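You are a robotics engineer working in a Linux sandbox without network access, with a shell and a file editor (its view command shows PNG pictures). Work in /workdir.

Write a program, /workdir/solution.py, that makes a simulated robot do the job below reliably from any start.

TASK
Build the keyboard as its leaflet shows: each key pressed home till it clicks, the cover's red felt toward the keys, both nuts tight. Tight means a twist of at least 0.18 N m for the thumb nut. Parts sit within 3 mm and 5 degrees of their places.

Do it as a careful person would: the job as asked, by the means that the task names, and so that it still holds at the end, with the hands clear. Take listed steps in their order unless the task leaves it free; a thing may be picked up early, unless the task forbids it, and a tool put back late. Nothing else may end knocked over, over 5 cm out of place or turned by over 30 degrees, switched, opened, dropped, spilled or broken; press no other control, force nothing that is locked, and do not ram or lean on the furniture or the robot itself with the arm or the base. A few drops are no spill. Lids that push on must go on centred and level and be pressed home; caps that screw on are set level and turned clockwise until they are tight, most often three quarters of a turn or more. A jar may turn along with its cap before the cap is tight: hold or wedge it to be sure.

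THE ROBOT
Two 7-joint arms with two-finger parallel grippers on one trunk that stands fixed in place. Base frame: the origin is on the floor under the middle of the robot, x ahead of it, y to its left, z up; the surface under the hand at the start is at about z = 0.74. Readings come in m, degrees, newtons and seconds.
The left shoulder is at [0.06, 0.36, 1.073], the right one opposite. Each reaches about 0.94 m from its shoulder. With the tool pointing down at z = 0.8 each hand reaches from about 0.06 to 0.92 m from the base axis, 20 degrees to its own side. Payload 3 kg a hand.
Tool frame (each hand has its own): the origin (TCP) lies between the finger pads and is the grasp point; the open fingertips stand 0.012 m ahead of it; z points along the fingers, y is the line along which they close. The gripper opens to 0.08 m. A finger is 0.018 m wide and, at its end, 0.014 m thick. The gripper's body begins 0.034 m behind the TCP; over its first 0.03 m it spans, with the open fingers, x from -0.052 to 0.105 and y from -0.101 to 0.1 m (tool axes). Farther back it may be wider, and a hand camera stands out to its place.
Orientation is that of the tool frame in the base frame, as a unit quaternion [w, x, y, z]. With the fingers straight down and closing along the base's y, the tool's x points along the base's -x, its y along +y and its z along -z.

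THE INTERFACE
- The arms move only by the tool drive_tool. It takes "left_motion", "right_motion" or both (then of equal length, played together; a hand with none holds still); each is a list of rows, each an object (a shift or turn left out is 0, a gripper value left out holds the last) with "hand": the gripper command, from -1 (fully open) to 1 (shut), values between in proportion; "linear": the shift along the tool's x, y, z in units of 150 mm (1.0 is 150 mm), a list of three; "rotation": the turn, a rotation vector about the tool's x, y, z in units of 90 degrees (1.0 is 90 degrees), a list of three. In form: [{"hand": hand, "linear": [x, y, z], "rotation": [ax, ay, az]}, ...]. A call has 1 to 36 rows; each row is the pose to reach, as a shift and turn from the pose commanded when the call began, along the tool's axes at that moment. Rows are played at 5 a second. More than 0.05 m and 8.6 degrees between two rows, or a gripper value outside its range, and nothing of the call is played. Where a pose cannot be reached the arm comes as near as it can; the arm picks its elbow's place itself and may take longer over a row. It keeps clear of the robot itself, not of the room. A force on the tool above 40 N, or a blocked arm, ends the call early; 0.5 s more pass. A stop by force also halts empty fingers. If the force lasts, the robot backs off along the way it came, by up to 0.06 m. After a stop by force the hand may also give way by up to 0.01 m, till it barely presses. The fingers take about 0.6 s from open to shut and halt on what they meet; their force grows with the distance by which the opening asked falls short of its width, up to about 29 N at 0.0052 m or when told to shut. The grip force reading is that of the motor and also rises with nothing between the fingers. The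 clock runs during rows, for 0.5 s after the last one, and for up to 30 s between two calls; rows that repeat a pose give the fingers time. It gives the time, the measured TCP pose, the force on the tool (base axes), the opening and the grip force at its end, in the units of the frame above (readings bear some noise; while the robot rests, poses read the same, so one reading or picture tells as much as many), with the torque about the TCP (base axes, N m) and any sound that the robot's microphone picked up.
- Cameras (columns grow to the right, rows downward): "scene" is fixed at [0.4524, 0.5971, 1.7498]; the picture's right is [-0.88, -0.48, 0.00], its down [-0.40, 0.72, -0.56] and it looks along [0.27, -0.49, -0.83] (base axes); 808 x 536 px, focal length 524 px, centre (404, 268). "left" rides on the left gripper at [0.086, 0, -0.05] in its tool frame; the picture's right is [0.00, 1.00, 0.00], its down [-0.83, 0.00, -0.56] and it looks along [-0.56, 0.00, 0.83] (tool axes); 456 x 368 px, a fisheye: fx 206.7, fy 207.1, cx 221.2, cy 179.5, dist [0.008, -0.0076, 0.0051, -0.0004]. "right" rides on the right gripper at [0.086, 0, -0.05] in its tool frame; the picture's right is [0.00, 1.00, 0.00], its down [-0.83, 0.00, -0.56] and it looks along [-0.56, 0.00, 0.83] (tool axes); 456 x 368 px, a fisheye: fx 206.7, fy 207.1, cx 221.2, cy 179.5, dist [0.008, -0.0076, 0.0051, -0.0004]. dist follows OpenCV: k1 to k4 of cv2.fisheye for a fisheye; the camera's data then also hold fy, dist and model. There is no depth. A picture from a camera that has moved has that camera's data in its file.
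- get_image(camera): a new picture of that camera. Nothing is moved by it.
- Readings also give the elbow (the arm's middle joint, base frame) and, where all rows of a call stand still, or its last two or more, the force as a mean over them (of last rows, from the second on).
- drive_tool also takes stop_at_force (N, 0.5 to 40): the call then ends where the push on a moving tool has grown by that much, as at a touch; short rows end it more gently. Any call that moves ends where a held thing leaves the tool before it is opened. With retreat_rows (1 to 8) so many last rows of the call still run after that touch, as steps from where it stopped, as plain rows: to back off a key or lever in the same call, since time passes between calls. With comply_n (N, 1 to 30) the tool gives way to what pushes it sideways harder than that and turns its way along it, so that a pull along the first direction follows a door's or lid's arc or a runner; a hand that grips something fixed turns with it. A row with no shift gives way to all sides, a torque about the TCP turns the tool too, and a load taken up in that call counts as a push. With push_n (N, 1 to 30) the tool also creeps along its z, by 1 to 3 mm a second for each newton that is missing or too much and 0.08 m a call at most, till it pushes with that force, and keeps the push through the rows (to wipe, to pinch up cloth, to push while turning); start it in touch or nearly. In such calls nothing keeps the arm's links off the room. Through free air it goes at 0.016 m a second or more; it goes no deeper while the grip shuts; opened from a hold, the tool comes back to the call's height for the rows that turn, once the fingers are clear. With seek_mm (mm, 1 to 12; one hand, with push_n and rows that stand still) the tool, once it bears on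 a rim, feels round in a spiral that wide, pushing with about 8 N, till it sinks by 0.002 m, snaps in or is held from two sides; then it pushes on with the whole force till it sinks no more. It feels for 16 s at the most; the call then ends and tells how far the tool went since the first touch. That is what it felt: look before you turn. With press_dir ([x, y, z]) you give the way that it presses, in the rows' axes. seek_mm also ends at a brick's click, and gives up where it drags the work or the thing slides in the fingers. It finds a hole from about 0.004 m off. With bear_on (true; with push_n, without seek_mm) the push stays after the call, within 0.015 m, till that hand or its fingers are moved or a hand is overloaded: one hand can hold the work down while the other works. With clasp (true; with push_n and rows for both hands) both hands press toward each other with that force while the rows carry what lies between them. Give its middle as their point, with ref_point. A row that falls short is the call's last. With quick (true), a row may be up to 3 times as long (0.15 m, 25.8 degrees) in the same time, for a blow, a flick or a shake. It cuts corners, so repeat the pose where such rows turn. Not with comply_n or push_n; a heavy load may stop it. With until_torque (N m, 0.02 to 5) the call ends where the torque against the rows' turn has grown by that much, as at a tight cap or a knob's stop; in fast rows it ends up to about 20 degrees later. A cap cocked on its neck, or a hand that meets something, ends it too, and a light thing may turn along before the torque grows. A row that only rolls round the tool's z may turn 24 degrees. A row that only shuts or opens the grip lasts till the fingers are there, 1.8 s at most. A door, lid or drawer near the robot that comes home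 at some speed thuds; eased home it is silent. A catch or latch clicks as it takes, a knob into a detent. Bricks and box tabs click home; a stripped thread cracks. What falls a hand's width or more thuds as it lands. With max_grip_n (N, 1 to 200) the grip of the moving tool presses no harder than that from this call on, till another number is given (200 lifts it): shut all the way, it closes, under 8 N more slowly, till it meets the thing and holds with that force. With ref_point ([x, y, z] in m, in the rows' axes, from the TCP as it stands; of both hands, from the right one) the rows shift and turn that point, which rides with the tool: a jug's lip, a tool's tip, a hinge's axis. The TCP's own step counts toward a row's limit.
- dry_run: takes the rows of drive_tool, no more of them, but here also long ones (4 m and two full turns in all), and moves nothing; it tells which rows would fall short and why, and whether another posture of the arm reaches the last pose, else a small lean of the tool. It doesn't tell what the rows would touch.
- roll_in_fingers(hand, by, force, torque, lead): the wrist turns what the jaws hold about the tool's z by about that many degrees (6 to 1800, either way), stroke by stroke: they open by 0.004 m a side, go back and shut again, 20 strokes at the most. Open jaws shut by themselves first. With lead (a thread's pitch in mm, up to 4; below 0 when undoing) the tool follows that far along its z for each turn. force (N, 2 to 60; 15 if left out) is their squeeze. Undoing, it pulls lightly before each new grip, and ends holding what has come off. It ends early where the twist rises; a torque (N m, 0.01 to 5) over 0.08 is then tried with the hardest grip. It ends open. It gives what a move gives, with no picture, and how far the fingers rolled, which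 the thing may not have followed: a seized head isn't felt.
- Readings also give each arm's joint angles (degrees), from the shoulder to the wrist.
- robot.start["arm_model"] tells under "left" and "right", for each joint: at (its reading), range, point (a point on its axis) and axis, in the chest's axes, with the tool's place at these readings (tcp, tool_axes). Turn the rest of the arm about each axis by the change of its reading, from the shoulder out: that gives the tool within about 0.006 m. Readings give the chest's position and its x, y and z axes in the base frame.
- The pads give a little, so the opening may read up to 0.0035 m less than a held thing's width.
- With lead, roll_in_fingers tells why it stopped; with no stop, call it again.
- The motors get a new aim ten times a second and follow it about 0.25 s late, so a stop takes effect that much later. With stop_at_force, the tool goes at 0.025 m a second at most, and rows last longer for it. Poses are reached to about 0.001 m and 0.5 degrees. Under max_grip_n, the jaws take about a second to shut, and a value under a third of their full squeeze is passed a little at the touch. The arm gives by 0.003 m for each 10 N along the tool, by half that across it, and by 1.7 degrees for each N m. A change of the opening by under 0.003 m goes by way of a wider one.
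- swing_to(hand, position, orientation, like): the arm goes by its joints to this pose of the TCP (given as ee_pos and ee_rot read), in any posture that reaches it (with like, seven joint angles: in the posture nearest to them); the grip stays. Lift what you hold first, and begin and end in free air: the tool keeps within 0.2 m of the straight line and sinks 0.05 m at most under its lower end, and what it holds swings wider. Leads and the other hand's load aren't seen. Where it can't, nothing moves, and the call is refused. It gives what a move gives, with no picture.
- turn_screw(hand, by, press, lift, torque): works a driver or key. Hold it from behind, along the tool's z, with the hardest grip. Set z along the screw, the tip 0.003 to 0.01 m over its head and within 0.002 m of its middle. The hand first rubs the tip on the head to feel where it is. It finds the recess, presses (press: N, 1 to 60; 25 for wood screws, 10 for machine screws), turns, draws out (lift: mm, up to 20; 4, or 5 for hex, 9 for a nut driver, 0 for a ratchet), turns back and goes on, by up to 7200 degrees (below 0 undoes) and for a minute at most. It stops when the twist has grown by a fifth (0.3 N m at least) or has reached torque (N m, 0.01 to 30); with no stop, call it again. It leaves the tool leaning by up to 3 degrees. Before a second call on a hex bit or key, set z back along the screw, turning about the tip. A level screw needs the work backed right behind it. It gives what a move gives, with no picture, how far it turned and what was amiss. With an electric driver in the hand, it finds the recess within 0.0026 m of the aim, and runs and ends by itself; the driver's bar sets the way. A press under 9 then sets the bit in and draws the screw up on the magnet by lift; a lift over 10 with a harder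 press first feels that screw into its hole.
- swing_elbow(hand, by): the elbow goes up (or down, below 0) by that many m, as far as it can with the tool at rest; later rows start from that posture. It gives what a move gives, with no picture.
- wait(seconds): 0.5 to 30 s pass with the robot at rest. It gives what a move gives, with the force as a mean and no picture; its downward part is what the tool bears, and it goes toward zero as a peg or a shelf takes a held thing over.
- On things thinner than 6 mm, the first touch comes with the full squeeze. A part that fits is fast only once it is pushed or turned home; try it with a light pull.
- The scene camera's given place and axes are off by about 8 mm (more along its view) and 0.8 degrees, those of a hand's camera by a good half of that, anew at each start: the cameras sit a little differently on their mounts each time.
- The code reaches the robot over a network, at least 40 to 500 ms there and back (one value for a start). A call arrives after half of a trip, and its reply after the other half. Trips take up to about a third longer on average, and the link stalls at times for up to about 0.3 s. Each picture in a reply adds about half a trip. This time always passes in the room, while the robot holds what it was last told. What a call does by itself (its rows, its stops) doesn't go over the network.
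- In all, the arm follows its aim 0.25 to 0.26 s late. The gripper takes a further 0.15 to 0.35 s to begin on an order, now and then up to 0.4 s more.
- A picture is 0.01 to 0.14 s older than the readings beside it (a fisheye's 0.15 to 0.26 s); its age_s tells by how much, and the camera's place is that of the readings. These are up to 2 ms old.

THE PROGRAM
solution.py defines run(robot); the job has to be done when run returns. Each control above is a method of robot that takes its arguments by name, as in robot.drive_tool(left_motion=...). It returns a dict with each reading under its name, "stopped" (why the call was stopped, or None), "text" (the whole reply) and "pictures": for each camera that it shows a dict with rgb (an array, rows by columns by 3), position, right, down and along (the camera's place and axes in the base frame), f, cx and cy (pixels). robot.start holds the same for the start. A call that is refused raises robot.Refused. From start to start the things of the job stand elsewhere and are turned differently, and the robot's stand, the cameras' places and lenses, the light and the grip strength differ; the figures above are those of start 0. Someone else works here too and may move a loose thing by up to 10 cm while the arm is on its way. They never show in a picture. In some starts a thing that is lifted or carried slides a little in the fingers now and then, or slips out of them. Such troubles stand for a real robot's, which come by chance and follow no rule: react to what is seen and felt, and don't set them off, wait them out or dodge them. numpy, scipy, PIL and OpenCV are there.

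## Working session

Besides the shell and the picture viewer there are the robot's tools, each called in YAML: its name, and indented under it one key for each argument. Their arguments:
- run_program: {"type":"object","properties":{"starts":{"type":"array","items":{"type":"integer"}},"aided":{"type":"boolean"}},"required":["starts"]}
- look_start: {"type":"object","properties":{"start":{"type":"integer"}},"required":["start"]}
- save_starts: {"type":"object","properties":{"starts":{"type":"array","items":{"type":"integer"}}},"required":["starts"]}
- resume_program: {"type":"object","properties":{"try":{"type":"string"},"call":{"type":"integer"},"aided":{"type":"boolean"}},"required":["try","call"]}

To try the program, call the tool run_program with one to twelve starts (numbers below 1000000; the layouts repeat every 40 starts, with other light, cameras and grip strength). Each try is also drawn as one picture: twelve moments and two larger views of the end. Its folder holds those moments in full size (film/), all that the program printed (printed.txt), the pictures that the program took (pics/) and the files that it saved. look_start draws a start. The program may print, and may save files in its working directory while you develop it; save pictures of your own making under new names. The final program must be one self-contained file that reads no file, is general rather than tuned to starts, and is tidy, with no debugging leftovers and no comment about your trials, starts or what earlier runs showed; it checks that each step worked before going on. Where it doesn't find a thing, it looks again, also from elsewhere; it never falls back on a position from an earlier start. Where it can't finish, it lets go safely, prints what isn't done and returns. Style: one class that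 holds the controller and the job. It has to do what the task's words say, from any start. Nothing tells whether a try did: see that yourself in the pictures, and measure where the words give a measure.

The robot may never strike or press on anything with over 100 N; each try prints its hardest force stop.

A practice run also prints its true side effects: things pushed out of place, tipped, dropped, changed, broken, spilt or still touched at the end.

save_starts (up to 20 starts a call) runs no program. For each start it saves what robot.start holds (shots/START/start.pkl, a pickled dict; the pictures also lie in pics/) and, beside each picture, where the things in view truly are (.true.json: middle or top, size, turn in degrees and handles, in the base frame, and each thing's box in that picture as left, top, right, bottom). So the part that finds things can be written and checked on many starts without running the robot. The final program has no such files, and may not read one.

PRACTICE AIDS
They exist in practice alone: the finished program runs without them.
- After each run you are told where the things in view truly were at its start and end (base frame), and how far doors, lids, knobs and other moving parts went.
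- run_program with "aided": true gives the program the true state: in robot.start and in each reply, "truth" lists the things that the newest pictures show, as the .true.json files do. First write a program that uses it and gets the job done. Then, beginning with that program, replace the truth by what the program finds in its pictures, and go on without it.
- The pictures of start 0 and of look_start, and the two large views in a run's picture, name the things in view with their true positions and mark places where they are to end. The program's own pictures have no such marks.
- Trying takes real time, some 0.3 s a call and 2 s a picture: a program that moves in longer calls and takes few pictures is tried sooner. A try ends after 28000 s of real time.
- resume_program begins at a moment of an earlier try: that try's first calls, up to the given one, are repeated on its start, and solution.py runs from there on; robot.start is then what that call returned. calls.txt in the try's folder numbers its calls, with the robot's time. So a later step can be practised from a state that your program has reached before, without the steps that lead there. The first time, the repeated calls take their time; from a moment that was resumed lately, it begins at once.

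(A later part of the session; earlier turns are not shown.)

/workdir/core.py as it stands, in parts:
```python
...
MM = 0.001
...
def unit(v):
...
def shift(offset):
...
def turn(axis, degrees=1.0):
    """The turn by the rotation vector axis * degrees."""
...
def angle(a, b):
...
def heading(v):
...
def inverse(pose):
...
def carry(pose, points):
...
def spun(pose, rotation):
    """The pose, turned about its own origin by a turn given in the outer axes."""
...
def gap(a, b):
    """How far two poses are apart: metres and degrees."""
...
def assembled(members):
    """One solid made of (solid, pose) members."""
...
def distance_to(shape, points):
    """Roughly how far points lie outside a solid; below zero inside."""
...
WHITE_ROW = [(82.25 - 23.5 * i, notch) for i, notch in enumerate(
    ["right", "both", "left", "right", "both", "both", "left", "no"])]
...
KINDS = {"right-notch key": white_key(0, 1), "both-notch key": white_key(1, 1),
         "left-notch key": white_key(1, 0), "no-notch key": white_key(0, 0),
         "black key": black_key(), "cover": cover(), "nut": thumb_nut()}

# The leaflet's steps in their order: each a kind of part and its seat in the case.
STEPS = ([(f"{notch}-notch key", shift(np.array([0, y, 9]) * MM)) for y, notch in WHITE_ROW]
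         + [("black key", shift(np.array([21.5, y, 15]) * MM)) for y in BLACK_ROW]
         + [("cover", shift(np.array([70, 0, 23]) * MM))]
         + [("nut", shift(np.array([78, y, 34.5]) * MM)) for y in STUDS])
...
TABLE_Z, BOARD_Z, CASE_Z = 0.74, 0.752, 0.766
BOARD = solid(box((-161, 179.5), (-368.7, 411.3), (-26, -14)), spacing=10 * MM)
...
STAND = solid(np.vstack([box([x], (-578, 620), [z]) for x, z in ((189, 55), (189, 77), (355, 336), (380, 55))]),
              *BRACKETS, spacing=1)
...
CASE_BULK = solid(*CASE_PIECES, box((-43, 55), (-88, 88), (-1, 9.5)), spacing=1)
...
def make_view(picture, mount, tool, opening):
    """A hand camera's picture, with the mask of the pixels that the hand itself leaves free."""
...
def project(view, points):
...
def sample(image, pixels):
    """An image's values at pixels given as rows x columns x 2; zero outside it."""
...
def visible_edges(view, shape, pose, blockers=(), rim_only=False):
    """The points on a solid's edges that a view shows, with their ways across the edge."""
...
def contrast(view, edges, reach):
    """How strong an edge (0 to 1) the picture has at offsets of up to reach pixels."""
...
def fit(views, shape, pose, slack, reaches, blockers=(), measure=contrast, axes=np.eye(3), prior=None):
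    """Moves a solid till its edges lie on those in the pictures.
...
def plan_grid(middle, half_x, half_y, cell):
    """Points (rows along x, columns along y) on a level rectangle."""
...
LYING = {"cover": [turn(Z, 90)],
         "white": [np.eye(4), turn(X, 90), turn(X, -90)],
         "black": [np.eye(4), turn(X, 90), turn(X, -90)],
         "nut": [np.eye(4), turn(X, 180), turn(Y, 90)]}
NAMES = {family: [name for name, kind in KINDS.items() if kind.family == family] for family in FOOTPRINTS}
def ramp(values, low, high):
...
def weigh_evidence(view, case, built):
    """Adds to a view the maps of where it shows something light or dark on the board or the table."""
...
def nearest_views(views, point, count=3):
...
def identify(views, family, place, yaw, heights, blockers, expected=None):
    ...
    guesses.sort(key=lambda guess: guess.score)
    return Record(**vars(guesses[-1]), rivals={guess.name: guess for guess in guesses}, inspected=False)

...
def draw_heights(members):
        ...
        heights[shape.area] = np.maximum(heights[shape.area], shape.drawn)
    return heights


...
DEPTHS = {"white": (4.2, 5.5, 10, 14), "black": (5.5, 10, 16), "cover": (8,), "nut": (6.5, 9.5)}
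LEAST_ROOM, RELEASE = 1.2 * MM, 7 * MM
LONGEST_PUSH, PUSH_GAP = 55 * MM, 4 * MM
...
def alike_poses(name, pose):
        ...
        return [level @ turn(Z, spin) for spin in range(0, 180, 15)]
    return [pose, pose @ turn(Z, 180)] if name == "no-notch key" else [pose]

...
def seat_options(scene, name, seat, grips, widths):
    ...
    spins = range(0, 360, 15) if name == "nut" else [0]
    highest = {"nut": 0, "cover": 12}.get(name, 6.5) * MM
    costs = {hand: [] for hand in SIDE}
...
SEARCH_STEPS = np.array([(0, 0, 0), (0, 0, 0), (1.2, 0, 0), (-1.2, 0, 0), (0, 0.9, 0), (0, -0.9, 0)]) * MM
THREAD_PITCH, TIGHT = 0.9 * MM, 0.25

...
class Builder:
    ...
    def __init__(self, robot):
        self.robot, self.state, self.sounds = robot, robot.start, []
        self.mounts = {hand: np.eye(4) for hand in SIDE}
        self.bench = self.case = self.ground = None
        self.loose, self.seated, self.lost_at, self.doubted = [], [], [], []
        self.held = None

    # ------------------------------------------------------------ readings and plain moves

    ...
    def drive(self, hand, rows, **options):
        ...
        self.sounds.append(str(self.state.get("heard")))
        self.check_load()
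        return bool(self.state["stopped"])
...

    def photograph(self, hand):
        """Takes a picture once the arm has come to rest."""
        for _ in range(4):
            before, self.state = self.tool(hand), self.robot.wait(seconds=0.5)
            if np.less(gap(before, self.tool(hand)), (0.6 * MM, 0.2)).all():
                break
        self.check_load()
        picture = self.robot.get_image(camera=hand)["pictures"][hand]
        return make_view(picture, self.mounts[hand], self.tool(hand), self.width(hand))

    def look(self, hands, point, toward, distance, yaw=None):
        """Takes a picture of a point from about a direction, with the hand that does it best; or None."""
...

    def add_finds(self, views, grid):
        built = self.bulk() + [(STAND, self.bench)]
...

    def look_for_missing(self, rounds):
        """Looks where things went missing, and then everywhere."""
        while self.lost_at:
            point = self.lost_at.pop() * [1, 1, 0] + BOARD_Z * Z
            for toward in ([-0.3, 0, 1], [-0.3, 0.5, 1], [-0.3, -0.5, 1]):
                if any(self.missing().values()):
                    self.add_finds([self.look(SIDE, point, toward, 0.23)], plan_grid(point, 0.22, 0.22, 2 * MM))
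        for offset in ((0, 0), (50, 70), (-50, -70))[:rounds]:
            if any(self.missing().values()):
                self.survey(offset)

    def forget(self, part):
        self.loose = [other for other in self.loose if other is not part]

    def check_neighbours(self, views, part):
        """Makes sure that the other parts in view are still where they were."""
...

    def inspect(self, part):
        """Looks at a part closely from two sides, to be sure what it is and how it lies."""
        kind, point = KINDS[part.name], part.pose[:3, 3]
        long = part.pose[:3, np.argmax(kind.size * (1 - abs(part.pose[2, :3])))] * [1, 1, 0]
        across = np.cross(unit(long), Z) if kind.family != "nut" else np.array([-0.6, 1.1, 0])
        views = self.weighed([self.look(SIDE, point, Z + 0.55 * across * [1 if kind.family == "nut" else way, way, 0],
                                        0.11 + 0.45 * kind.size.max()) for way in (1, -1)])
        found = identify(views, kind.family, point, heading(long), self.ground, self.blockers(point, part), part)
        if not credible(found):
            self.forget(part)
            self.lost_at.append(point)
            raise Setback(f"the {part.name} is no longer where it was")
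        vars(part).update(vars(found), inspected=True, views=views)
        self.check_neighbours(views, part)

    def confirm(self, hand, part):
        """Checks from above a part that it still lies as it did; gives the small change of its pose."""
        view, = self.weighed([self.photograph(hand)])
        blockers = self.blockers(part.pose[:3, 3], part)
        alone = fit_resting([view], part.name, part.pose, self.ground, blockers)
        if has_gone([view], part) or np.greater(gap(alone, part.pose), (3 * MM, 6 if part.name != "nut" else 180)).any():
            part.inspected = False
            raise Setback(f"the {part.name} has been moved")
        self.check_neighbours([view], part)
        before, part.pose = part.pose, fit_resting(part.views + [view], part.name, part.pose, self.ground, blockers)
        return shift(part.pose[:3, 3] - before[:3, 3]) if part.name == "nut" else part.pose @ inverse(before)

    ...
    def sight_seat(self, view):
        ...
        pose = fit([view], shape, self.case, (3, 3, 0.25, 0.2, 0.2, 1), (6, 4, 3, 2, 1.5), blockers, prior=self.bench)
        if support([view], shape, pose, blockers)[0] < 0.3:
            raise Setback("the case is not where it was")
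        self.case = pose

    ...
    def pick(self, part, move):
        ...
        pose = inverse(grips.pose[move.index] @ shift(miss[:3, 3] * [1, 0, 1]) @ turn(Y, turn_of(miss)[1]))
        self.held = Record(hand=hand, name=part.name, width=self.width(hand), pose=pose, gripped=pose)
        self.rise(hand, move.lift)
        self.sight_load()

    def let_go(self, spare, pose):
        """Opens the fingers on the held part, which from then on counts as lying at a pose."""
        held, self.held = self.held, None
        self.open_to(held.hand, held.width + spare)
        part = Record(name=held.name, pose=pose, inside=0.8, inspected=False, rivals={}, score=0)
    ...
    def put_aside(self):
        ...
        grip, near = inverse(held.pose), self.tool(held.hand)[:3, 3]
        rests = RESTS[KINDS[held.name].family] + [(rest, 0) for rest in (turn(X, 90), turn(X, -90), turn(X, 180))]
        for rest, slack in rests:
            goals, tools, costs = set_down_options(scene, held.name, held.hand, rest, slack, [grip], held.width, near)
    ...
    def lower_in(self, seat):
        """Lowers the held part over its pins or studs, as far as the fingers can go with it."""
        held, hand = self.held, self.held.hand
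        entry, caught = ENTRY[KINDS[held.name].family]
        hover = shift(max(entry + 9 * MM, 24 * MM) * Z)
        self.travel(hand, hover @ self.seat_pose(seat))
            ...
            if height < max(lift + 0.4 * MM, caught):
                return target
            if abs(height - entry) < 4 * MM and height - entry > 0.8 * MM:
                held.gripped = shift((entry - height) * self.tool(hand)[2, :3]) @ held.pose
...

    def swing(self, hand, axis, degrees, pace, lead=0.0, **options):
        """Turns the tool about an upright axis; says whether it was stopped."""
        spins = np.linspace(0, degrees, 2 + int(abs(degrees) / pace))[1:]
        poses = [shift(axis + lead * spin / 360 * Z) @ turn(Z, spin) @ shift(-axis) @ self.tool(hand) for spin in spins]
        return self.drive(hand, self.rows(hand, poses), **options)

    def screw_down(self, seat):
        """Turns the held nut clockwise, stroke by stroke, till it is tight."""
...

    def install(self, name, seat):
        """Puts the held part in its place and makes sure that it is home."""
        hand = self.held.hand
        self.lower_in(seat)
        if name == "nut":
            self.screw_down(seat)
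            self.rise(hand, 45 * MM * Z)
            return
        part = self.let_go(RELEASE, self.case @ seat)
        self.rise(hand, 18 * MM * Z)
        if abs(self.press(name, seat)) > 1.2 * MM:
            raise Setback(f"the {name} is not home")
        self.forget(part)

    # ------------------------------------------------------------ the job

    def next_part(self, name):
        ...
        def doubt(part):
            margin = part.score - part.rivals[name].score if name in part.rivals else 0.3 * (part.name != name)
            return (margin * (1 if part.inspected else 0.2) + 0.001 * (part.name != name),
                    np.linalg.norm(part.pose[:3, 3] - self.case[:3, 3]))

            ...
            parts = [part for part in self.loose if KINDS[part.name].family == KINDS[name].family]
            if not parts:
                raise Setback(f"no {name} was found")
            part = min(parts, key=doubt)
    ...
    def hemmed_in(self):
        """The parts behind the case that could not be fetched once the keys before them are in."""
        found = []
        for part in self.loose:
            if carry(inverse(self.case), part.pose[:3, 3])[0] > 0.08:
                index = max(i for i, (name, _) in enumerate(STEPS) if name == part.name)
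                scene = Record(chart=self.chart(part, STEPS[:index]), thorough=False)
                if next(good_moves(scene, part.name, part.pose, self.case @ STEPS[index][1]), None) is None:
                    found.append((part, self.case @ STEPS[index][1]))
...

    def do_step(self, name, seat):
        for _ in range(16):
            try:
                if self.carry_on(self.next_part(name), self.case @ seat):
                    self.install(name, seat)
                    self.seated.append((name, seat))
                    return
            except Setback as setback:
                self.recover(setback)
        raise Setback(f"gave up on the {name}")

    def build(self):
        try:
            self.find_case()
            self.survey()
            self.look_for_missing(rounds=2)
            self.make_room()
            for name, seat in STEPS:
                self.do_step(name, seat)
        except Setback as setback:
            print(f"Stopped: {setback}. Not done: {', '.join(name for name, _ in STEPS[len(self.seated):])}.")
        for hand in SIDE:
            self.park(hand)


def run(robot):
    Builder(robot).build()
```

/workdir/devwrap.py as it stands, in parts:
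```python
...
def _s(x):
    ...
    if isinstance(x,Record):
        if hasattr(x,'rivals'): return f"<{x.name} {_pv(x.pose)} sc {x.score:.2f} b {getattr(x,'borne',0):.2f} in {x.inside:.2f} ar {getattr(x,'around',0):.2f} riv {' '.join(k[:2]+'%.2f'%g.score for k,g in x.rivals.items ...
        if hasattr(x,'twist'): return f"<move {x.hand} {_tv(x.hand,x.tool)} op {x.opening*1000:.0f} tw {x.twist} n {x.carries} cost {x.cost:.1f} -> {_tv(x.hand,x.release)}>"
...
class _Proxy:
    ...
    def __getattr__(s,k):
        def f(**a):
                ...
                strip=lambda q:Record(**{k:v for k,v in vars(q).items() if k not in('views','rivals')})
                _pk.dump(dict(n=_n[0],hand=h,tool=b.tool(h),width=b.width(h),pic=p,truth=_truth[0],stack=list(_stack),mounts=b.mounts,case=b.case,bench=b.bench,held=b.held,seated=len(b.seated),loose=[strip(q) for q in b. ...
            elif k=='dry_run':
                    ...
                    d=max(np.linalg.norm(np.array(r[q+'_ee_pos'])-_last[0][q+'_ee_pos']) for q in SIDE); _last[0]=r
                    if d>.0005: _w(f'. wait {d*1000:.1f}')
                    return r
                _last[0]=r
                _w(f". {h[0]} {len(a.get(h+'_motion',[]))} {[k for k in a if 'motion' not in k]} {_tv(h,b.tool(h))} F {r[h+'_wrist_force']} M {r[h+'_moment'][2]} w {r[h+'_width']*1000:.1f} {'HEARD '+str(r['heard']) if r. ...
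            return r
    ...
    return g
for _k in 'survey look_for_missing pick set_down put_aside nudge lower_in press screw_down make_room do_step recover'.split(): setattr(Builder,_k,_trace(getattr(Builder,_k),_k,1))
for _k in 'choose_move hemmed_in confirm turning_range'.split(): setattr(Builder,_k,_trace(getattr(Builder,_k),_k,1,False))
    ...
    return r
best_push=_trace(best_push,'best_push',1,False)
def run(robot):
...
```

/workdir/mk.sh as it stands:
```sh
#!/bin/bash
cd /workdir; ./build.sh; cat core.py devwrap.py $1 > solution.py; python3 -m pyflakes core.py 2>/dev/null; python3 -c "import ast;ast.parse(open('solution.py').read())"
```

View /workdir/v/a.png

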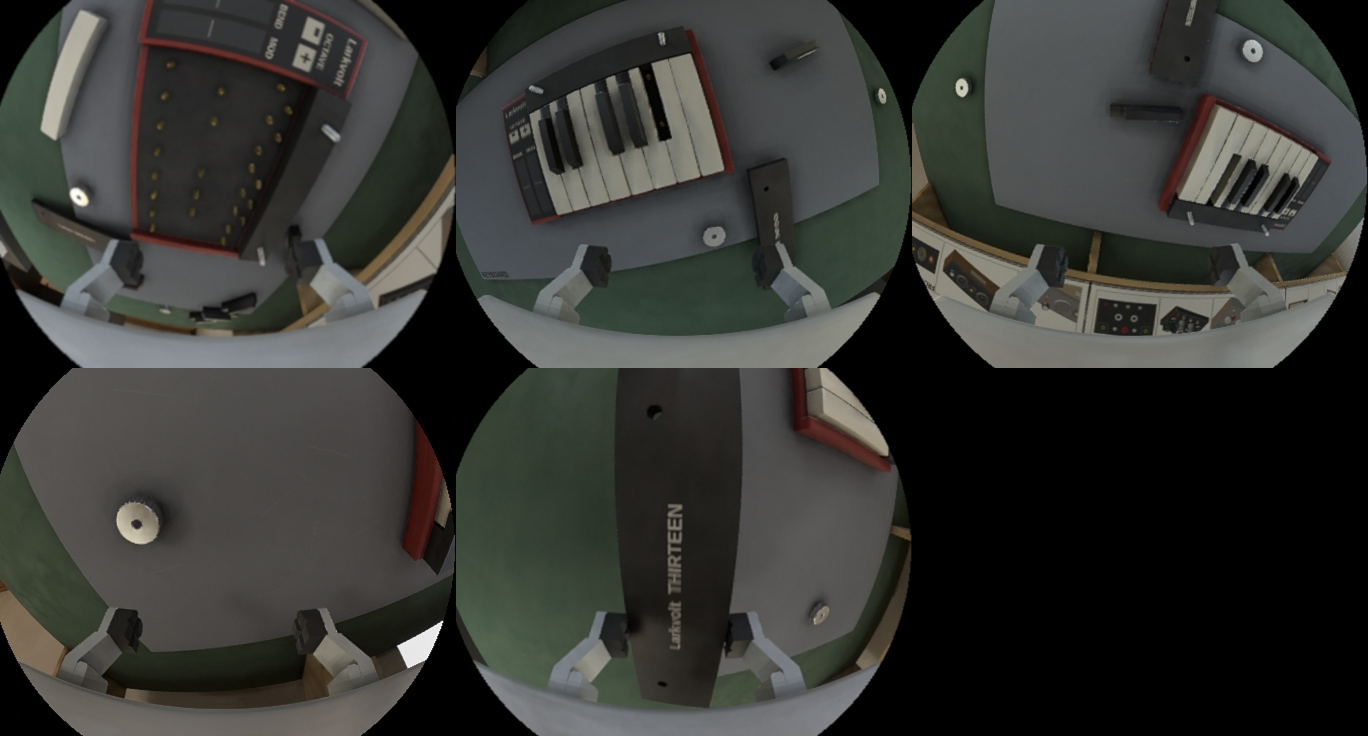

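```bash
cd /workdir; cp -r src src_bak1; cat > src/f_perch.py <<'E'
# ---------------------------------------------------------------- finding a part that has fallen onto the case

PERCHED_SLACK = (6, 6, 6, 6, 6, 6)


def mark_known_edges(view, shape):
    """Adds to a view the mask of the pixels that lie off the edges of a solid given in the base frame."""
    edges = visible_edges(view, shape, np.eye(4))
    ends = project(view, edges.points[:, None] + np.array([[-1.5], [1.5]]) * MM * edges.along[:, None])
    view.unforeseen = np.ones(view.rgb.shape[:2], np.float32)
    cv2.polylines(view.unforeseen, list(np.round(ends * 16).astype(np.int32)), False, 0, 2, shift=4)


def unforeseen_edges(views, grid):
    """The edges that the views show on a plan grid besides the known ones, as numbers with twice their angle."""
    field = 0
    for view in views:
        pixels = project(view, grid)
        along_x, along_y = np.gradient(np.log(sample(view.rgb, pixels) + 25), axis=(0, 1))
        slopes = along_x + 1j * along_y
        usable = sample(view.unforeseen, pixels) * sample(view.free, pixels / 2)
        field = field + usable * np.sum(slopes ** 2, axis=2) / (np.sum(abs(slopes) ** 2, axis=2) + 0.006)
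    return [cv2.GaussianBlur(part.astype(np.float32), (0, 0), 1.5)[::2, ::2] for part in (field.real, field.imag)]


def outline_pattern(shape, pose):
    """A pattern like unforeseen_edges (2 mm cells) for a solid's upper edges as seen from above."""
    points, along = carry(pose, shape.points), shape.along @ pose[:3, :3].T
    upper = ((shape.faces @ pose[2, :3]).max(axis=1) > 0.7) & (abs(along[:, 2]) < 0.5)
    cells = np.round(points[upper, :2] / (2 * MM)).astype(int)
    pattern = np.zeros(2 * abs(cells).max(axis=0) + 1, complex)
    np.add.at(pattern, tuple((cells + abs(cells).max(axis=0)).T),
              shape.length[upper] / shape.length[upper].sum() * (along[upper, 1] - 1j * along[upper, 0]) ** 2)
    return pattern.real.astype(np.float32), pattern.imag.astype(np.float32)


def perched_starts(views, kind, middle, half_x, half_y):
    """Level poses of a part at which the views have the most edges that nothing else explains."""
    grids = [plan_grid(middle * [1, 1, 0] + (CASE_Z + level * MM) * Z, half_x, half_y, MM) for level in range(8, 57, 6)]
    fields, found = [unforeseen_edges(views, grid) for grid in grids], []
    for rest, yaw in itertools.product(LYING[kind.family], range(0, 360, 6)):
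        if yaw % 180 == 0 or kind.family != "nut" or abs(rest[2, 2]) < 0.5:
            pose = turn(Z, yaw) @ rest
            pattern, top = outline_pattern(kind.shape, pose), carry(pose, kind.shape.corners)[:, 2].max()
            for grid, field in zip(grids, fields):
                likeness = sum(cv2.filter2D(seen, -1, wanted, borderType=cv2.BORDER_CONSTANT) for seen, wanted in zip(field, pattern))
                row, column = np.unravel_index(likeness.argmax(), likeness.shape)
                found.append((likeness.max(), shift(grid[2 * row, 2 * column] - top * Z) @ pose))
    starts = []
    for _, pose in sorted(found, key=lambda each: -each[0]):
        if len(starts) < 24 and all(np.greater(gap(pose, other), (8 * MM, 14)).any() for other in starts):
            starts.append(pose)
    return starts


def find_perched(views, name, middle, half_x, half_y, built, guesses=()):
    """The pose of a part on or against the built solids that best explains the views."""
    kind, blockers = KINDS[name], [(assembled(built), np.eye(4))]
    heights, found = draw_heights(built), []
    for view in views:
        mark_known_edges(view, blockers[0][0])

    def refine(pose, reaches, blocking):
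        pose = fit(views, kind.shape, pose, PERCHED_SLACK, reaches, blocking)
        points = carry(pose, kind.shape.points)
        sunk = np.quantile(height_at(heights, points) - points[:, 2], 0.95)
        return support(views, kind.shape, pose, blocking, unforeseen=True)[0] - ramp(sunk, 2 * MM, 20 * MM), pose

    for start in [*guesses, *perched_starts(views, kind, middle, half_x, half_y)]:
        across = np.cross(Z, start[:3, np.argmax(kind.size * (1 - abs(start[2, :3])))])
        found += [refine(spun(start, turn(across, tilt)), (8, 6, 4, 3, 2), ()) for tilt in (0, 9, -9)]
    leaders = sorted(found, key=lambda each: -each[0])[:4]
    found = [refine(pose @ turn(axis, degrees), (5, 4, 3, 2, 1.5), blockers) for _, pose in leaders
             for axis, degrees in ((X, 0), (X, 90), (X, -90), (X, 180), (Y, 180), (Z, 180), (X, 20), (X, -20))]
    worth, pose = max(found, key=lambda each: each[0] + 0.3 * hole_darkness(views, kind, each[1]) + 0.02 * each[1][2, 2])
    part = judged(views, name, pose, blockers)
    return Record(**vars(part), rivals={name: part}, inspected=False, perched=True) if worth > 0.25 else None


E
python3 - <<'E'
from ed import *
func('support','''
def support(views, shape, pose, blockers=(), unforeseen=False):
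    """The share of a solid's visible edges that the pictures bear out, and their length in pixels.

    With unforeseen, edges that other things explain do not count.
    """
    borne, length = 0.0, 1e-6
    for view in views:
        edges = visible_edges(view, shape, pose, blockers)
        if len(edges.points):
            offsets, strength = contrast(view, edges, 2)
            near = strength[:, abs(offsets) <= 0.75].max(axis=1)
            counts = sample(view.unforeseen, project(view, edges.points)[None])[0] if unforeseen else 1
            borne += edges.weight @ (counts * near * (near >= 0.97 * strength.max(axis=1)))
            length += edges.weight @ (0.4 + 0.6 * counts * np.ones(len(near)))
    return borne / length, length
''')
rep('rivals={guess.name: guess for guess in guesses}, inspected=False)','rivals={guess.name: guess for guess in guesses}, inspected=False, perched=False)')
rep('''    return [pose, pose @ turn(Z, 180)] if name == "no-notch key" else [pose]''','''    return [pose]''')
rep('''highest = {"nut": 0, "cover": 12}.get(name, 6.5) * MM''','''highest = {"nut": 0, "no-notch key": 0, "cover": 12}.get(name, 6.5) * MM''')
rep('''# The leaflet's steps in their order: each a kind of part and its seat in the case.
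STEPS = ([(f"{notch}-notch key", shift(np.array([0, y, 9]) * MM)) for y, notch in WHITE_ROW]
''','''# The leaflet's steps in their order: each a kind of part and its seat in the case. Of the five keys of
# the third picture, the plain one goes in before its neighbour, so that the fingers can try it both ways round.
STEPS = ([(f"{notch}-notch key", shift(np.array([0, y, 9]) * MM)) for y, notch in WHITE_ROW[:6] + WHITE_ROW[:5:-1]]
''')
E
grep -n "heard" runs/015_start5/calls.txt | head -3; head -c 600 runs/015_start5/calls.txt; grep -l "005_start" t*.py u*.py; ls runs/005_start13
```

```text
1 0.1 s get_image
2 0.8 s get_image
3 4.8 s drive_tool
4 4.8 s dry_run
5 7.0 s drive_tool
6 7.2 s get_image
7 9.2 s dry_run
8 11.4 s drive_tool
9 11.5 s get_image
10 12.9 s dry_run
11 14.5 s drive_tool
12 14.6 s get_image
13 19.7 s drive_tool
14 19.8 s dry_run
15 23.4 s drive_tool
16 23.5 s get_image
17 25.2 s dry_run
18 27.4 s drive_tool
19 27.5 s get_image
20 28.7 s dry_run
21 30.3 s drive_tool
22 30.4 s get_image
23 36.3 s drive_tool
24 36.4 s dry_run
25 39.2 s drive_tool
26 39.3 s get_image
27 39.6 s dry_run
28 41.2 s drive_tool
29 41.3 s get_image
30 41.6 s dry_run
31 43.2 s drive_tool
32t1.py
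t10.py
t11.py
t13.py
t15.py
t16.py
t17.py
t18.py
t20.py
t26.py
t27.py
t_fing.py
calls.txt
film
film.png
pics
printed.txt
shots.pkl
solution.py
```

```bash
cd /workdir; python3 - <<'E'
from ed import *
rep('''highest = {"nut": 0, "no-notch key": 0, "cover": 12}''','''highest = {"nut": 0, "cover": 12}''')
rep('''so that the fingers can try it both ways round.''','''so that the fingers can take it out again
# if it lies the wrong way round.''')
rep('''[70, 0, 23]) * MM''','''[70, 0, 23.5]) * MM''')
rep('''THREAD_PITCH, TIGHT = 0.9 * MM, 0.25''','''THREAD_PITCH, THREAD_TURNS, TIGHT = 0.9 * MM, 6.5, 0.28
SURVEY_OFFSETS = ((0, 0), (50, 70), (-50, -70), (60, -40), (-30, 45))''')
rep('''        self.robot, self.state, self.sounds = robot, robot.start, []
''','''        self.robot, self.state = robot, robot.start
''')
rep('''        self.held = None

    # ----''','''        self.held = self.dropped = None
        self.unlatched = 0
        self.survey_offsets = itertools.cycle(SURVEY_OFFSETS)

    # ----''')
func('drive','''
    def command(self, control, **arguments):
        """Calls one of the robot's controls and heeds what it heard and felt; says whether it was stopped early."""
        try:
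            self.state = control(**arguments)
        except self.robot.Refused as refusal:
            raise Setback(f"the robot refused a move ({refusal})") from None
        heard, held = str(self.state.get("heard")), self.held
        self.unlatched = max(self.unlatched + heard.count("pop") - heard.count("snap"), 0)
        if held and self.width(held.hand) < held.width - 3.5 * MM:
            self.lost_at.append(self.tool(held.hand)[:3, 3])
            self.held, self.dropped = None, held.name
            raise Setback(f"the {held.name} left the fingers")
        return bool(self.state.get("stopped"))

    def drive(self, hand, rows, **options):
        return self.command(self.robot.drive_tool, **{f"{hand}_motion": rows}, **options)
''')
func('check_load','')
func('photograph','''
    def photograph(self, hand):
        """Takes a picture once the arm has come to rest."""
        for _ in range(4):
            before = self.tool(hand)
            self.command(self.robot.wait, seconds=0.5)
            if np.less(gap(before, self.tool(hand)), (0.6 * MM, 0.2)).all():
                break
        picture = self.robot.get_image(camera=hand)["pictures"][hand]
        return make_view(picture, self.mounts[hand], self.tool(hand), self.width(hand))
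''')
func('add_finds','''
    def finds(self, views, grid, wanted, without=None):
        known = [part for part in self.loose if part is not without]
        return search(views, grid, self.ground, self.bulk() + [(STAND, self.bench)], known, wanted)
''')
func('survey','''
    def survey(self):
        """Looks over the whole table for the parts that are missing, from other places each time."""
        views, offset = [], next(self.survey_offsets)
        for hand, side in SIDE.items():
            for x, y in ((50, 85), (50, 250), (50, 410), (-185, 410), (-185, 250), (-185, 85)):
                point = carry(self.bench, np.array([x + offset[0], 20 + side * y + offset[1], -14]) * MM)
                views.append(self.look([hand], point, [-0.45, 0, 1], 0.23, yaw=0))
        grid = carry(self.bench, plan_grid(np.array([-0.07, 0.02, 0]), 0.33, 0.58, 2 * MM))
        self.loose += self.finds(self.weighed(views), grid, self.missing())

    def search_case(self):
        """Looks for the dropped part on the case."""
        middle = carry(self.case, np.array([10, 20, 15]) * MM)
        views = self.weighed([self.look(SIDE, middle + 0.06 * np.multiply(toward, [0, 1, 0]), toward, 0.17)
                              for toward in ([-0.6, 0.3, 1], [0.25, 0.5, 1], [-0.6, -0.3, 1], [0.25, -0.5, 1])])
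        part = find_perched(views, self.dropped, middle, 0.15, 0.2, self.built())
        if part:
            self.loose.append(part)
''')
func('look_for_missing','''
    def look_for_missing(self, rounds):
        """Looks where things went missing, and then everywhere."""
        while self.lost_at:
            point = self.lost_at.pop() * [1, 1, 0] + BOARD_Z * Z
            for toward in ([-0.3, 0, 1], [-0.3, 0.5, 1], [-0.3, -0.5, 1]):
                if any(self.missing().values()):
                    views = self.weighed([self.look(SIDE, point, toward, 0.23)])
                    self.loose += self.finds(views, plan_grid(point, 0.22, 0.22, 2 * MM), self.missing())
        if self.dropped and self.missing()[KINDS[self.dropped].family]:
            self.search_case()
        for _ in range(rounds):
            if any(self.missing().values()):
                self.survey()
''')
func('inspect','''
    def inspect(self, part):
        """Looks at a part closely from two sides, to be sure what it is and how it lies."""
        kind, point = KINDS[part.name], part.pose[:3, 3]
        long = unit(part.pose[:3, np.argmax(kind.size * (1 - abs(part.pose[2, :3])))] * [1, 1, 0])
        sides = [way * np.cross(long, Z) if kind.family != "nut" else np.array([-0.6, 1.1 * way, 0]) for way in (1, -1)]
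        by_case = distance_to(CASE_BULK, carry(inverse(self.case) @ part.pose, kind.shape.points)).min() < 8 * MM
        perched = part.perched or (by_case and self.dropped in NAMES[kind.family])
        views = self.weighed([self.look(SIDE, point, Z + 0.55 * side, 0.11 + 0.45 * kind.size.max())
                              for side in sides + perched * [-X]])
        found = [identify(views, kind.family, point, heading(long), self.ground, self.blockers(point, part), part)]
        if found[0].borne < 0.55 and not part.perched:
            found += self.finds(views, plan_grid(point, 0.11, 0.11, 2 * MM), {kind.family: 1}, part)
        found = [each for each in found if credible(each)]
        if perched:
            found += filter(None, [find_perched(views, self.dropped, point, 0.09, 0.09, self.built(), [part.pose])])
        if not found:
            self.forget(part)
            self.lost_at.append(point)
            raise Setback(f"the {part.name} is no longer where it was")
        best = max(found, key=lambda each: each.score - 0.08 * each.perched)
        if best.name == "no-notch key" and best.pose[:3, 0] @ part.pose[:3, 0] < 0:
            best.pose = best.pose @ turn(Z, 180)
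        vars(part).update(vars(best), inspected=True, views=views)
        self.check_neighbours(views, part)
''')
rep('''        if support([view], shape, pose, blockers)[0] < 0.3:
            raise Setback("the case is not where it was")
        self.case = pose''','''        if support([view], shape, pose, blockers)[0] > 0.3:
            self.case = pose''')
rep('''        self.held = Record(hand=hand, name=part.name, width=self.width(hand), pose=pose, gripped=pose)
        self.rise(hand, move.lift)
''','''        self.held = Record(hand=hand, name=part.name, width=self.width(hand), pose=pose, gripped=pose)
        clear = shift(move.lift) @ self.tool(hand)
        if part.perched and self.feel(hand, 14 * MM * Z, 12, pace=2 * MM):
            self.let_go(RELEASE, part.pose, perched=True)
            self.glide(hand, clear)
            raise Setback(f"the {part.name} is stuck")
        self.glide(hand, clear)
''')
func('let_go','''
    def let_go(self, spare, pose, perched=False):
        """Opens the fingers on the held part, which from then on counts as lying at a pose."""
        held, self.held = self.held, None
        part = Record(name=held.name, pose=pose, inside=0.8, inspected=False, perched=perched, rivals={}, views=[])
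        self.loose.append(part)
        if perched:
            self.dropped = held.name
        self.open_to(held.hand, held.width + spare)
        return part
''')
rep('''        rests = RESTS[KINDS[held.name].family] + [(rest, 0) for rest in (turn(X, 90), turn(X, -90), turn(X, 180))]
''','''        as_held = spun(np.eye(4), self.tool(held.hand) @ held.pose)
        rests = RESTS[KINDS[held.name].family] + [(rest, 0) for rest in (turn(X, 90), turn(X, -90), turn(X, 180), as_held)]
''')
func('press','''
    def press(self, name, seat, force):
        """Presses a part down with the shut fingers; gives how far above its seat it stays."""
        chart, options = self.chart(), []
        top = KINDS[name].shape.corners[:, 2].max()
        places = ((0, -4), (-30, -4), (-38, 0)) if KINDS[name].family == "white" else ((0, 0),)
        for (rank, place), yaw, pitch, hand in itertools.product(enumerate(places), (0, 180, 90, -90), PITCHES[:9], SIDE):
            tip = np.array([9 * np.sign(-pitch), 0, 12.4]) * MM
            tool = (self.case @ seat @ shift([place[0] * MM, place[1] * MM, top]) @ turn(Z, yaw)
                    @ POINTING_DOWN @ turn(Y, pitch) @ shift(-tip))
            distance, degrees = gap(tool, self.tool(hand))
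            options.append((arm_strain(hand, tool[None])[0] + abs(pitch) / 16 + 2 * rank + 3 * (yaw % 180 > 0)
                            + distance / 0.15 + degrees / 90, hand, tool))
        for cost, hand, tool in sorted(options, key=lambda option: option[0]):
            if cost < np.inf and room(chart, (shift(2 * MM * Z) @ tool)[None], 0)[0] > 0.5 * MM:
                self.open_to(hand, 0)
                self.travel(hand, shift(16 * MM * Z) @ tool)
                touched = self.feel(hand, -(19 + 0.4 * force) * MM * Z, force, pace=1.2 * MM, slow_for=12 * MM)
                height = self.tool(hand)[2, 3] - tool[2, 3]
                self.rise(hand, 30 * MM * Z)
                return height if touched else -np.inf
        raise Setback(f"no way to press the {name}")

    def press_home(self, part, seat):
        """Presses a part that lies on its seat, and makes sure that it is all the way down."""
        part.inspected, height = False, self.press(part.name, seat, 7)
        if HOME < height < 4 * MM:
            height = self.press(part.name, seat, 15)
        if abs(height) > HOME:
            part.pose = shift(np.clip(height, 0, 12 * MM) * Z) @ self.case @ seat
            raise Setback(f"the {part.name} is not home")
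        if part.name == "no-notch key" and self.unlatched:
            self.press(part.name, seat, 15)
        if part.name == "no-notch key" and self.unlatched:
            part.pose, part.inspected = self.case @ seat @ turn(Z, 180), True
            raise Setback(f"the {part.name} does not click this way round")
        self.forget(part)

    def latch_keys(self):
        """Presses the keys again, the latest first, while one has not clicked or has popped up again."""
        for name, seat in self.seated[::-1]:
            if self.unlatched and name.endswith("key"):
                self.press(name, seat, 15)
        if self.unlatched:
            print("A key is down but was not heard to click.")
        self.unlatched = 0
''')
rep('''LEAST_ROOM, RELEASE = 1.2 * MM, 7 * MM''','''LEAST_ROOM, RELEASE, HOME = 1.2 * MM, 7 * MM, 1.4 * MM''')
func('swing','''
    def swing(self, hand, axis, degrees, pace, lead=0.0, **options):
        """Turns the tool about an upright axis, pace degrees a row; says whether it was stopped."""
        spins = np.linspace(0, degrees, 2 + int(abs(degrees) / pace))[1:]
        poses = [shift(axis + lead * spin / 360 * Z) @ turn(Z, spin) @ shift(-axis) @ self.tool(hand) for spin in spins]
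        return self.drive(hand, self.rows(hand, poses + poses[-1:]), **options)
''')
func('screw_down','''
    def screw_down(self, seat, travel):
        """Turns the held nut clockwise, stroke by stroke, till it is tight; it has about travel to go down.

        It is run down with a light grip, and tightened with a firm one till the twist stops two strokes in a row.
        """
        hand, axis = self.held.hand, (self.case @ seat)[:3, 3]
        start, opening = self.tool(hand), self.held.width + 9 * MM
        low, high = self.turning_range(hand, axis)
        high = min(high, max(low + 180, 0))
        low, spin, turned, firm, stops = max(low, high - 180), 0, 0, False, 0
        self.open_to(hand, 0, max_grip_n=12)
        while True:
            before = self.tool(hand)
            if firm:
                growth = max(TIGHT - self.state[f"{hand}_moment"][2], 0.1)
                stopped = self.swing(hand, axis, max(low - spin, -100), 3, until_torque=growth)
            else:
                stopped = self.swing(hand, axis, low - spin, 16, THREAD_PITCH, quick=True, until_torque=0.1)
            stroke = (upright_yaw(before) - upright_yaw(self.tool(hand)) + 10) % 360 - 10
            turned, stops = turned + stroke, stops + 1 if firm and stopped else 0
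            firm = stopped or turned > THREAD_TURNS * 360
            if self.held:
                part = self.let_go(9 * MM, self.case @ seat, perched=True)
            else:
                self.open_to(hand, opening)
            if stops == 2 or turned > 2 * THREAD_TURNS * 360:
                self.rise(hand, 30 * MM * Z)
                return part, stops == 2
            self.swing(hand, axis, high - spin + stroke, 22, quick=True)
            spin, sunk = high, min(THREAD_PITCH * turned / 360, travel)
            self.align(hand, shift(axis - sunk * Z) @ turn(Z, spin) @ shift(-axis) @ start, 0.9 * MM)
            self.open_to(hand, 0, max_grip_n=200 if firm else 12)
''')
func('install','''
    def install(self, name, seat):
        """Puts the held part in its place and makes sure that it is home."""
        hand = self.held.hand
        height = self.lower_in(seat)
        if name == "nut":
            part, tight = self.screw_down(seat, height)
            self.press_home(part, seat)
            if not tight:
                print("A nut is down, but it slipped in the fingers before it felt tight.")
        else:
            part = self.let_go(RELEASE, self.case @ seat, perched=True)
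            self.rise(hand, 18 * MM * Z)
            self.press_home(part, seat)
''')
rep('''                return target
''','''                return height
''')
rep('''as far as the fingers can go with it."""''','''as far as the fingers can go with it.

        Gives how far above its seat it then is.
        """''')
func('recover','''
    def back_off(self, hand):
        """Takes a low hand up from where it was working, and sets a twisted arm straight."""
        for offset in (Z, unit(Z - self.case[:3, 0])):
            tool = shift(40 * MM * offset) @ self.tool(hand)
            if self.tool(hand)[2, 3] < CASE_Z + 70 * MM and room(self.chart(), tool[None], self.width(hand))[0] > 3 * MM:
                self.glide(hand, tool)
                break
        if abs(self.state[f"{hand}_joint angles"][4]) > 110:
            self.rise(hand, np.array([-0.08, 0, 0.12]))
            self.command(self.robot.swing_to, hand=hand, position=PARKED[hand][:3, 3].tolist(),
                         orientation=[0, 0, 1, 0], like=self.robot.start[f"{hand}_joint angles"])

    def recover(self, setback):
        """Gets back to a state from which the job can go on, with both hands empty."""
        for attempt in range(4):
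            print(f"Setback: {setback}")
            try:
                if self.held and attempt < 2:
                    self.put_aside()
                elif self.held:
                    hand = self.held.hand
                    self.feel(hand, -0.12 * Z, 3)
                    self.let_go(10 * MM, self.tool(hand) @ self.held.pose, perched=True)
                for hand in SIDE:
                    self.back_off(hand)
                return self.look_for_missing(rounds=1)
            except Setback as another:
                setback = another
''')
func('do_step','''
    def do_step(self, name, seat):
        self.unlatched = int(name.endswith("key"))
        for _ in range(20):
            try:
                part = self.next_part(name)
                if np.less(gap(part.pose, self.case @ seat), (5 * MM, 181 if name == "nut" else 3)).all():
                    self.press_home(part, seat)
                elif self.carry_on(part, self.case @ seat):
                    self.install(name, seat)
                else:
                    continue
                self.seated.append((name, seat))
                self.dropped = None
                return
            except Setback as setback:
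                self.recover(setback)
        raise Setback(f"gave up on the {name}")
''')
func('build','''
    def build(self):
        try:
            self.find_case()
            self.look_for_missing(rounds=3)
            self.make_room()
            for name, seat in STEPS:
                self.do_step(name, seat)
                self.latch_keys()
        except Setback as setback:
            print(f"Stopped: {setback}. Not done: {', '.join(name for name, _ in STEPS[len(self.seated):])}.")
        for hand in SIDE:
            try:
                self.park(hand)
            except Setback as setback:
                print(f"Setback: {setback}")
''')
E
cat t26.py | cut -c1-250; cat t27.py | cut -c1-250
```

```text
from dv import *
cal=pickle.load(open('cal.pkl','rb')); ims=[]
for n,idx in ((2,(0,5)),(13,(3,9)),(35,(1,6))):
    S,T=load(f'005_start{n}'); C,M=cal[n]
    print(n,[(s[4] if isinstance(s[4],str) else s[4][1]['name'][:5]) for s in S])
    P=[s for s in S if not isinstance(s[4],str)]; Sv=[s for s in S if s[4]=='survey']
    for s in (Sv[idx[0]],P[idx[1]]):
        t=time.time(); v=mk(s,M); t1=time.time(); weigh_evidence(v,C,CASE_BULK); print(t1-t,time.time()-t1,np.round(v.pose[:3,3],2))
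        ims.append(np.hstack([255*(v.rgb[::2,::2]/255)**.7,255*np.dstack([v.evidence['light'],v.evidence['dark']*.7+.15*v.known,v.evidence['dark']])]))
save('a',grid(ims,2),1.5)
import core
from dv import *
cal=pickle.load(open('cal.pkl','rb')); ims=[]
FAM={'white piano key':'white','black piano key':'black','hinge cover':'cover','thumb nut':'nut'}
def match(part,T):
    c=[t for t in T if FAM.get(t['name'])==KINDS[part.name].family]; t=min(c,key=lambda t:np.linalg.norm(t['centre']-part.pose[:3,3]))
    return f"d {np.round((part.pose[:3,3]-t['centre'])*1000).astype(int)} yaw {wrap(heading(part.pose[:3,0])-t['yaw']-90):.0f} tilt {angle(part.pose[:3,2],Z):.0f}/{t['tilt']}"
def desc(p): return f'{p.name[:7]} sc {p.score:.2f} b {p.borne:.2f} in {p.inside:.2f} ar {p.around:.2f} L {p.length:.0f}'
if __name__=='__main__':
  for n in map(int,sys.argv[1:]):
    S,_=load(f'005_start{n}'); C,M=cal[n]; T=LAY[n][1]; t=time.time()
    core.DEBUG=lambda f,p,y,l,part: print(f'  {l:.2f}',desc(part),match(part,T))
    V=[mk(s,M) for s in S if s[4]=='survey']
    for v in V: weigh_evidence(v,C,[(CASE_BULK,C)])
    H=draw_heights(np.full(CHART_CELLS,TABLE_Z,np.float32),[(BOARD,C)]); t1=time.time()
    g=carry(C,plan_grid(np.array([-.07,.02,0]),.33,.58,.002))
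    F=search(V,g,H,[(CASE_BULK,C),(STAND,C)],[],{'cover':1,'white':8,'black':5,'nut':2}); print(n,len(F),'%.1f %.1f'%(t1-t,time.time()-t1))
    for v in V: v.unexplained=v.evidence
    L,D=evidence_from_above(V,'light',g),evidence_from_above(V,'dark',g); im=(255*np.dstack([L,D*.7,D])).astype(np.uint8).copy()
    for p in F:
        for u in (carry(inverse(C)@p.pose,KINDS[p.name].shape.points)[:,:2]-[-.4,-.56])/.002: 
            if 0<=u[0]<330 and 0<=u[1]<580: im[int(u[0]+.5),int(u[1]+.5)]=255,255,0
    ims.append(im[::-1,::-1])
  save('a' if '2' in sys.argv else 'b',grid(ims,1))
```

```bash
cd /workdir; export OMP_NUM_THREADS=1 OPENBLAS_NUM_THREADS=1; python3 - <<'E'
from ed import *
rep('''        self.unlatched = 0
        self.survey''','''        self.unlatched, self.clicked = 0, False
        self.survey''')
rep('''        if held and self.width(held.hand) <''','''        self.clicked |= "snap" in heard
        if held and self.width(held.hand) <''')
rep('''if part.name == "no-notch key" and self.unlatched:''','''if part.name == "no-notch key" and not self.clicked:''',2)
rep('''self.unlatched = int(name.endswith("key"))''','''self.unlatched, self.clicked = int(name.endswith("key")), False''')
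rep('''            found += filter(None, [find_perched(views, self.dropped, point,''','''            name = self.dropped if self.dropped in NAMES[kind.family] else part.name
            found += filter(None, [find_perched(views, name, point,''')
rep('''            return (margin * (1 if part.inspected else 0.2) + 0.001 * (part.name != name),
''','''            return (not part.perched, margin * (1 if part.inspected else 0.2) + 0.001 * (part.name != name),
''')
rep('''            if not parts:
                raise Setback(f"no {name} was found")''','''            if not parts or (self.dropped and self.missing()[KINDS[self.dropped].family] > 0):
                raise Setback(f"a {name} is missing")''')
rep('''            if carry(inverse(self.case), part.pose[:3, 3])[0] > 0.08:''','''            if part.perched or carry(inverse(self.case), part.pose[:3, 3])[0] > 0.08:''')
rep('''                if next(good_moves(scene, part.name, part.pose, self.case @ STEPS[index][1]), None) is None:''','''                if part.perched or not any(good_moves(scene, part.name, part.pose, self.case @ STEPS[index][1])):''')
rep('''"""The parts behind the case that could not be fetched once the keys before them are in."""''','''"""The parts on the case, and those behind it that could not be fetched once the keys before them are in."""''')
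rep('''        low, spin, turned, firm, stops = max(low, high - 180), 0, 0, False, 0
''','''        low, spin, turned, firm, stops = max(low, high - 180), 0, 0, False, 0
        if high - low < 20:
            self.rise(hand, 30 * MM * Z)
            raise Setback("there is no room to turn the nut with this grip")
''')
s=open('devwrap.py').read()
s=s.replace("sc {x.score:.2f}","{'PERCHED ' if x.perched else ''}sc {getattr(x,'score',0):.2f}")
s=s.replace("'survey look_for_missing pick set_down put_aside nudge lower_in press screw_down make_room do_step recover'","'survey search_case look_for_missing pick set_down put_aside nudge lower_in press screw_down make_room do_step recover'")
s=s.replace("best_push=_trace(best_push,'best_push',1,False)","best_push=_trace(best_push,'best_push',1,False); find_perched=_trace(find_perched,'find_perched',1,False)")
s=s.replace("if d>.0005: _w(f'. wait {d*1000:.1f}')","if d>.0005 or r.get('heard'): _w(f\". wait {d*1000:.1f} {'HEARD '+str(r['heard']) if r.get('heard') else ''}\")")
s=s.replace("seated=len(b.seated),","seated=len(b.seated),dropped=b.dropped,")
s=s.replace("w {r[h+'_width']*1000:.1f} ","w {r[h+'_width']*1000:.1f} j5 {r[h+'_joint angles'][4]:.0f} ")
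open('devwrap.py','w').write(s)
E
./mk.sh; cat > t28.py <<'E'
import core
from dv import *
cal=pickle.load(open('cal.pkl','rb')); LAY=pickle.load(open('layouts.pkl','rb')); ims=[]
for n in map(int,sys.argv[1:]):
    S,_=load(f'005_start{n}'); C,M=cal[n]; T=LAY[n][1]
    V=[mk(s,M) for s in S if isinstance(s[4],str) and s[4]=='survey']
    for v in V: weigh_evidence(v,C,[(CASE_BULK,C)])
    H=draw_heights([(BOARD,C)]); g=carry(C,plan_grid(np.array([-.07,.02,0]),.33,.58,.002))
    F=search(V,g,H,[(CASE_BULK,C),(STAND,C)],[],{'cover':1,'white':8,'black':5,'nut':2})
    print(n,len(F),len(V),[(np.round(p.pose[:3,3],3),round(angle(p.pose[:3,2],Z)),round(p.borne,2),round(p.inside,2)) for p in F if p.name=='nut'],[(t['centre'],t['tilt']) for t in T if 'nut' in t['name']])
    for t in T:
        if 'nut' in t['name']:
            c=np.array(t['centre']); row=[]
            for v in (nearest_views(V,c,2)*2)[:2]:
                u=project(v,c); row+=[cv2.resize(cv2.getRectSubPix(v.rgb,(48,48),tuple(u)),(144,144),interpolation=cv2.INTER_CUBIC)*1.4,cv2.resize(cv2.getRectSubPix(np.dstack([v.evidence['light'],v.known*.2,v.evidence['dark']]).astype(np.float32)*255,(24,24),tuple(u/2)),(144,144))]
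            ims.append(np.hstack(row))
save('a',grid(ims,2))
E
python3 t28.py 13 28 4 2
```

```text
13 16 8 [(array([ 0.44, -0.13,  0.75]), 0, np.float64(0.72), np.float64(0.81)), (array([ 0.56, -0.4 ,  0.75]), 118, np.float64(0.49), np.float64(0.59))] [([0.436, -0.13, 0.746], 0), ([0.56, -0.402, 0.752], 90)]
28 14 8 [] [([0.88, -0.106, 0.758], 0), ([0.542, -0.325, 0.752], 59)]
4 16 8 [(array([ 0.46, -0.2 ,  0.75]), 0, np.float64(0.63), np.float64(0.81)), (array([ 0.82, -0.35,  0.76]), 0, np.float64(0.7), np.float64(0.87))] [([0.465, -0.197, 0.746], 180), ([0.822, -0.351, 0.758], 0)]
2 16 8 [(array([ 0.73, -0.32,  0.76]), 0, np.float64(0.7), np.float64(0.86)), (array([ 0.54, -0.39,  0.76]), 0, np.float64(0.72), np.float64(0.78))] [([0.543, -0.385, 0.758], 0), ([0.737, -0.322, 0.758], 0)]
```

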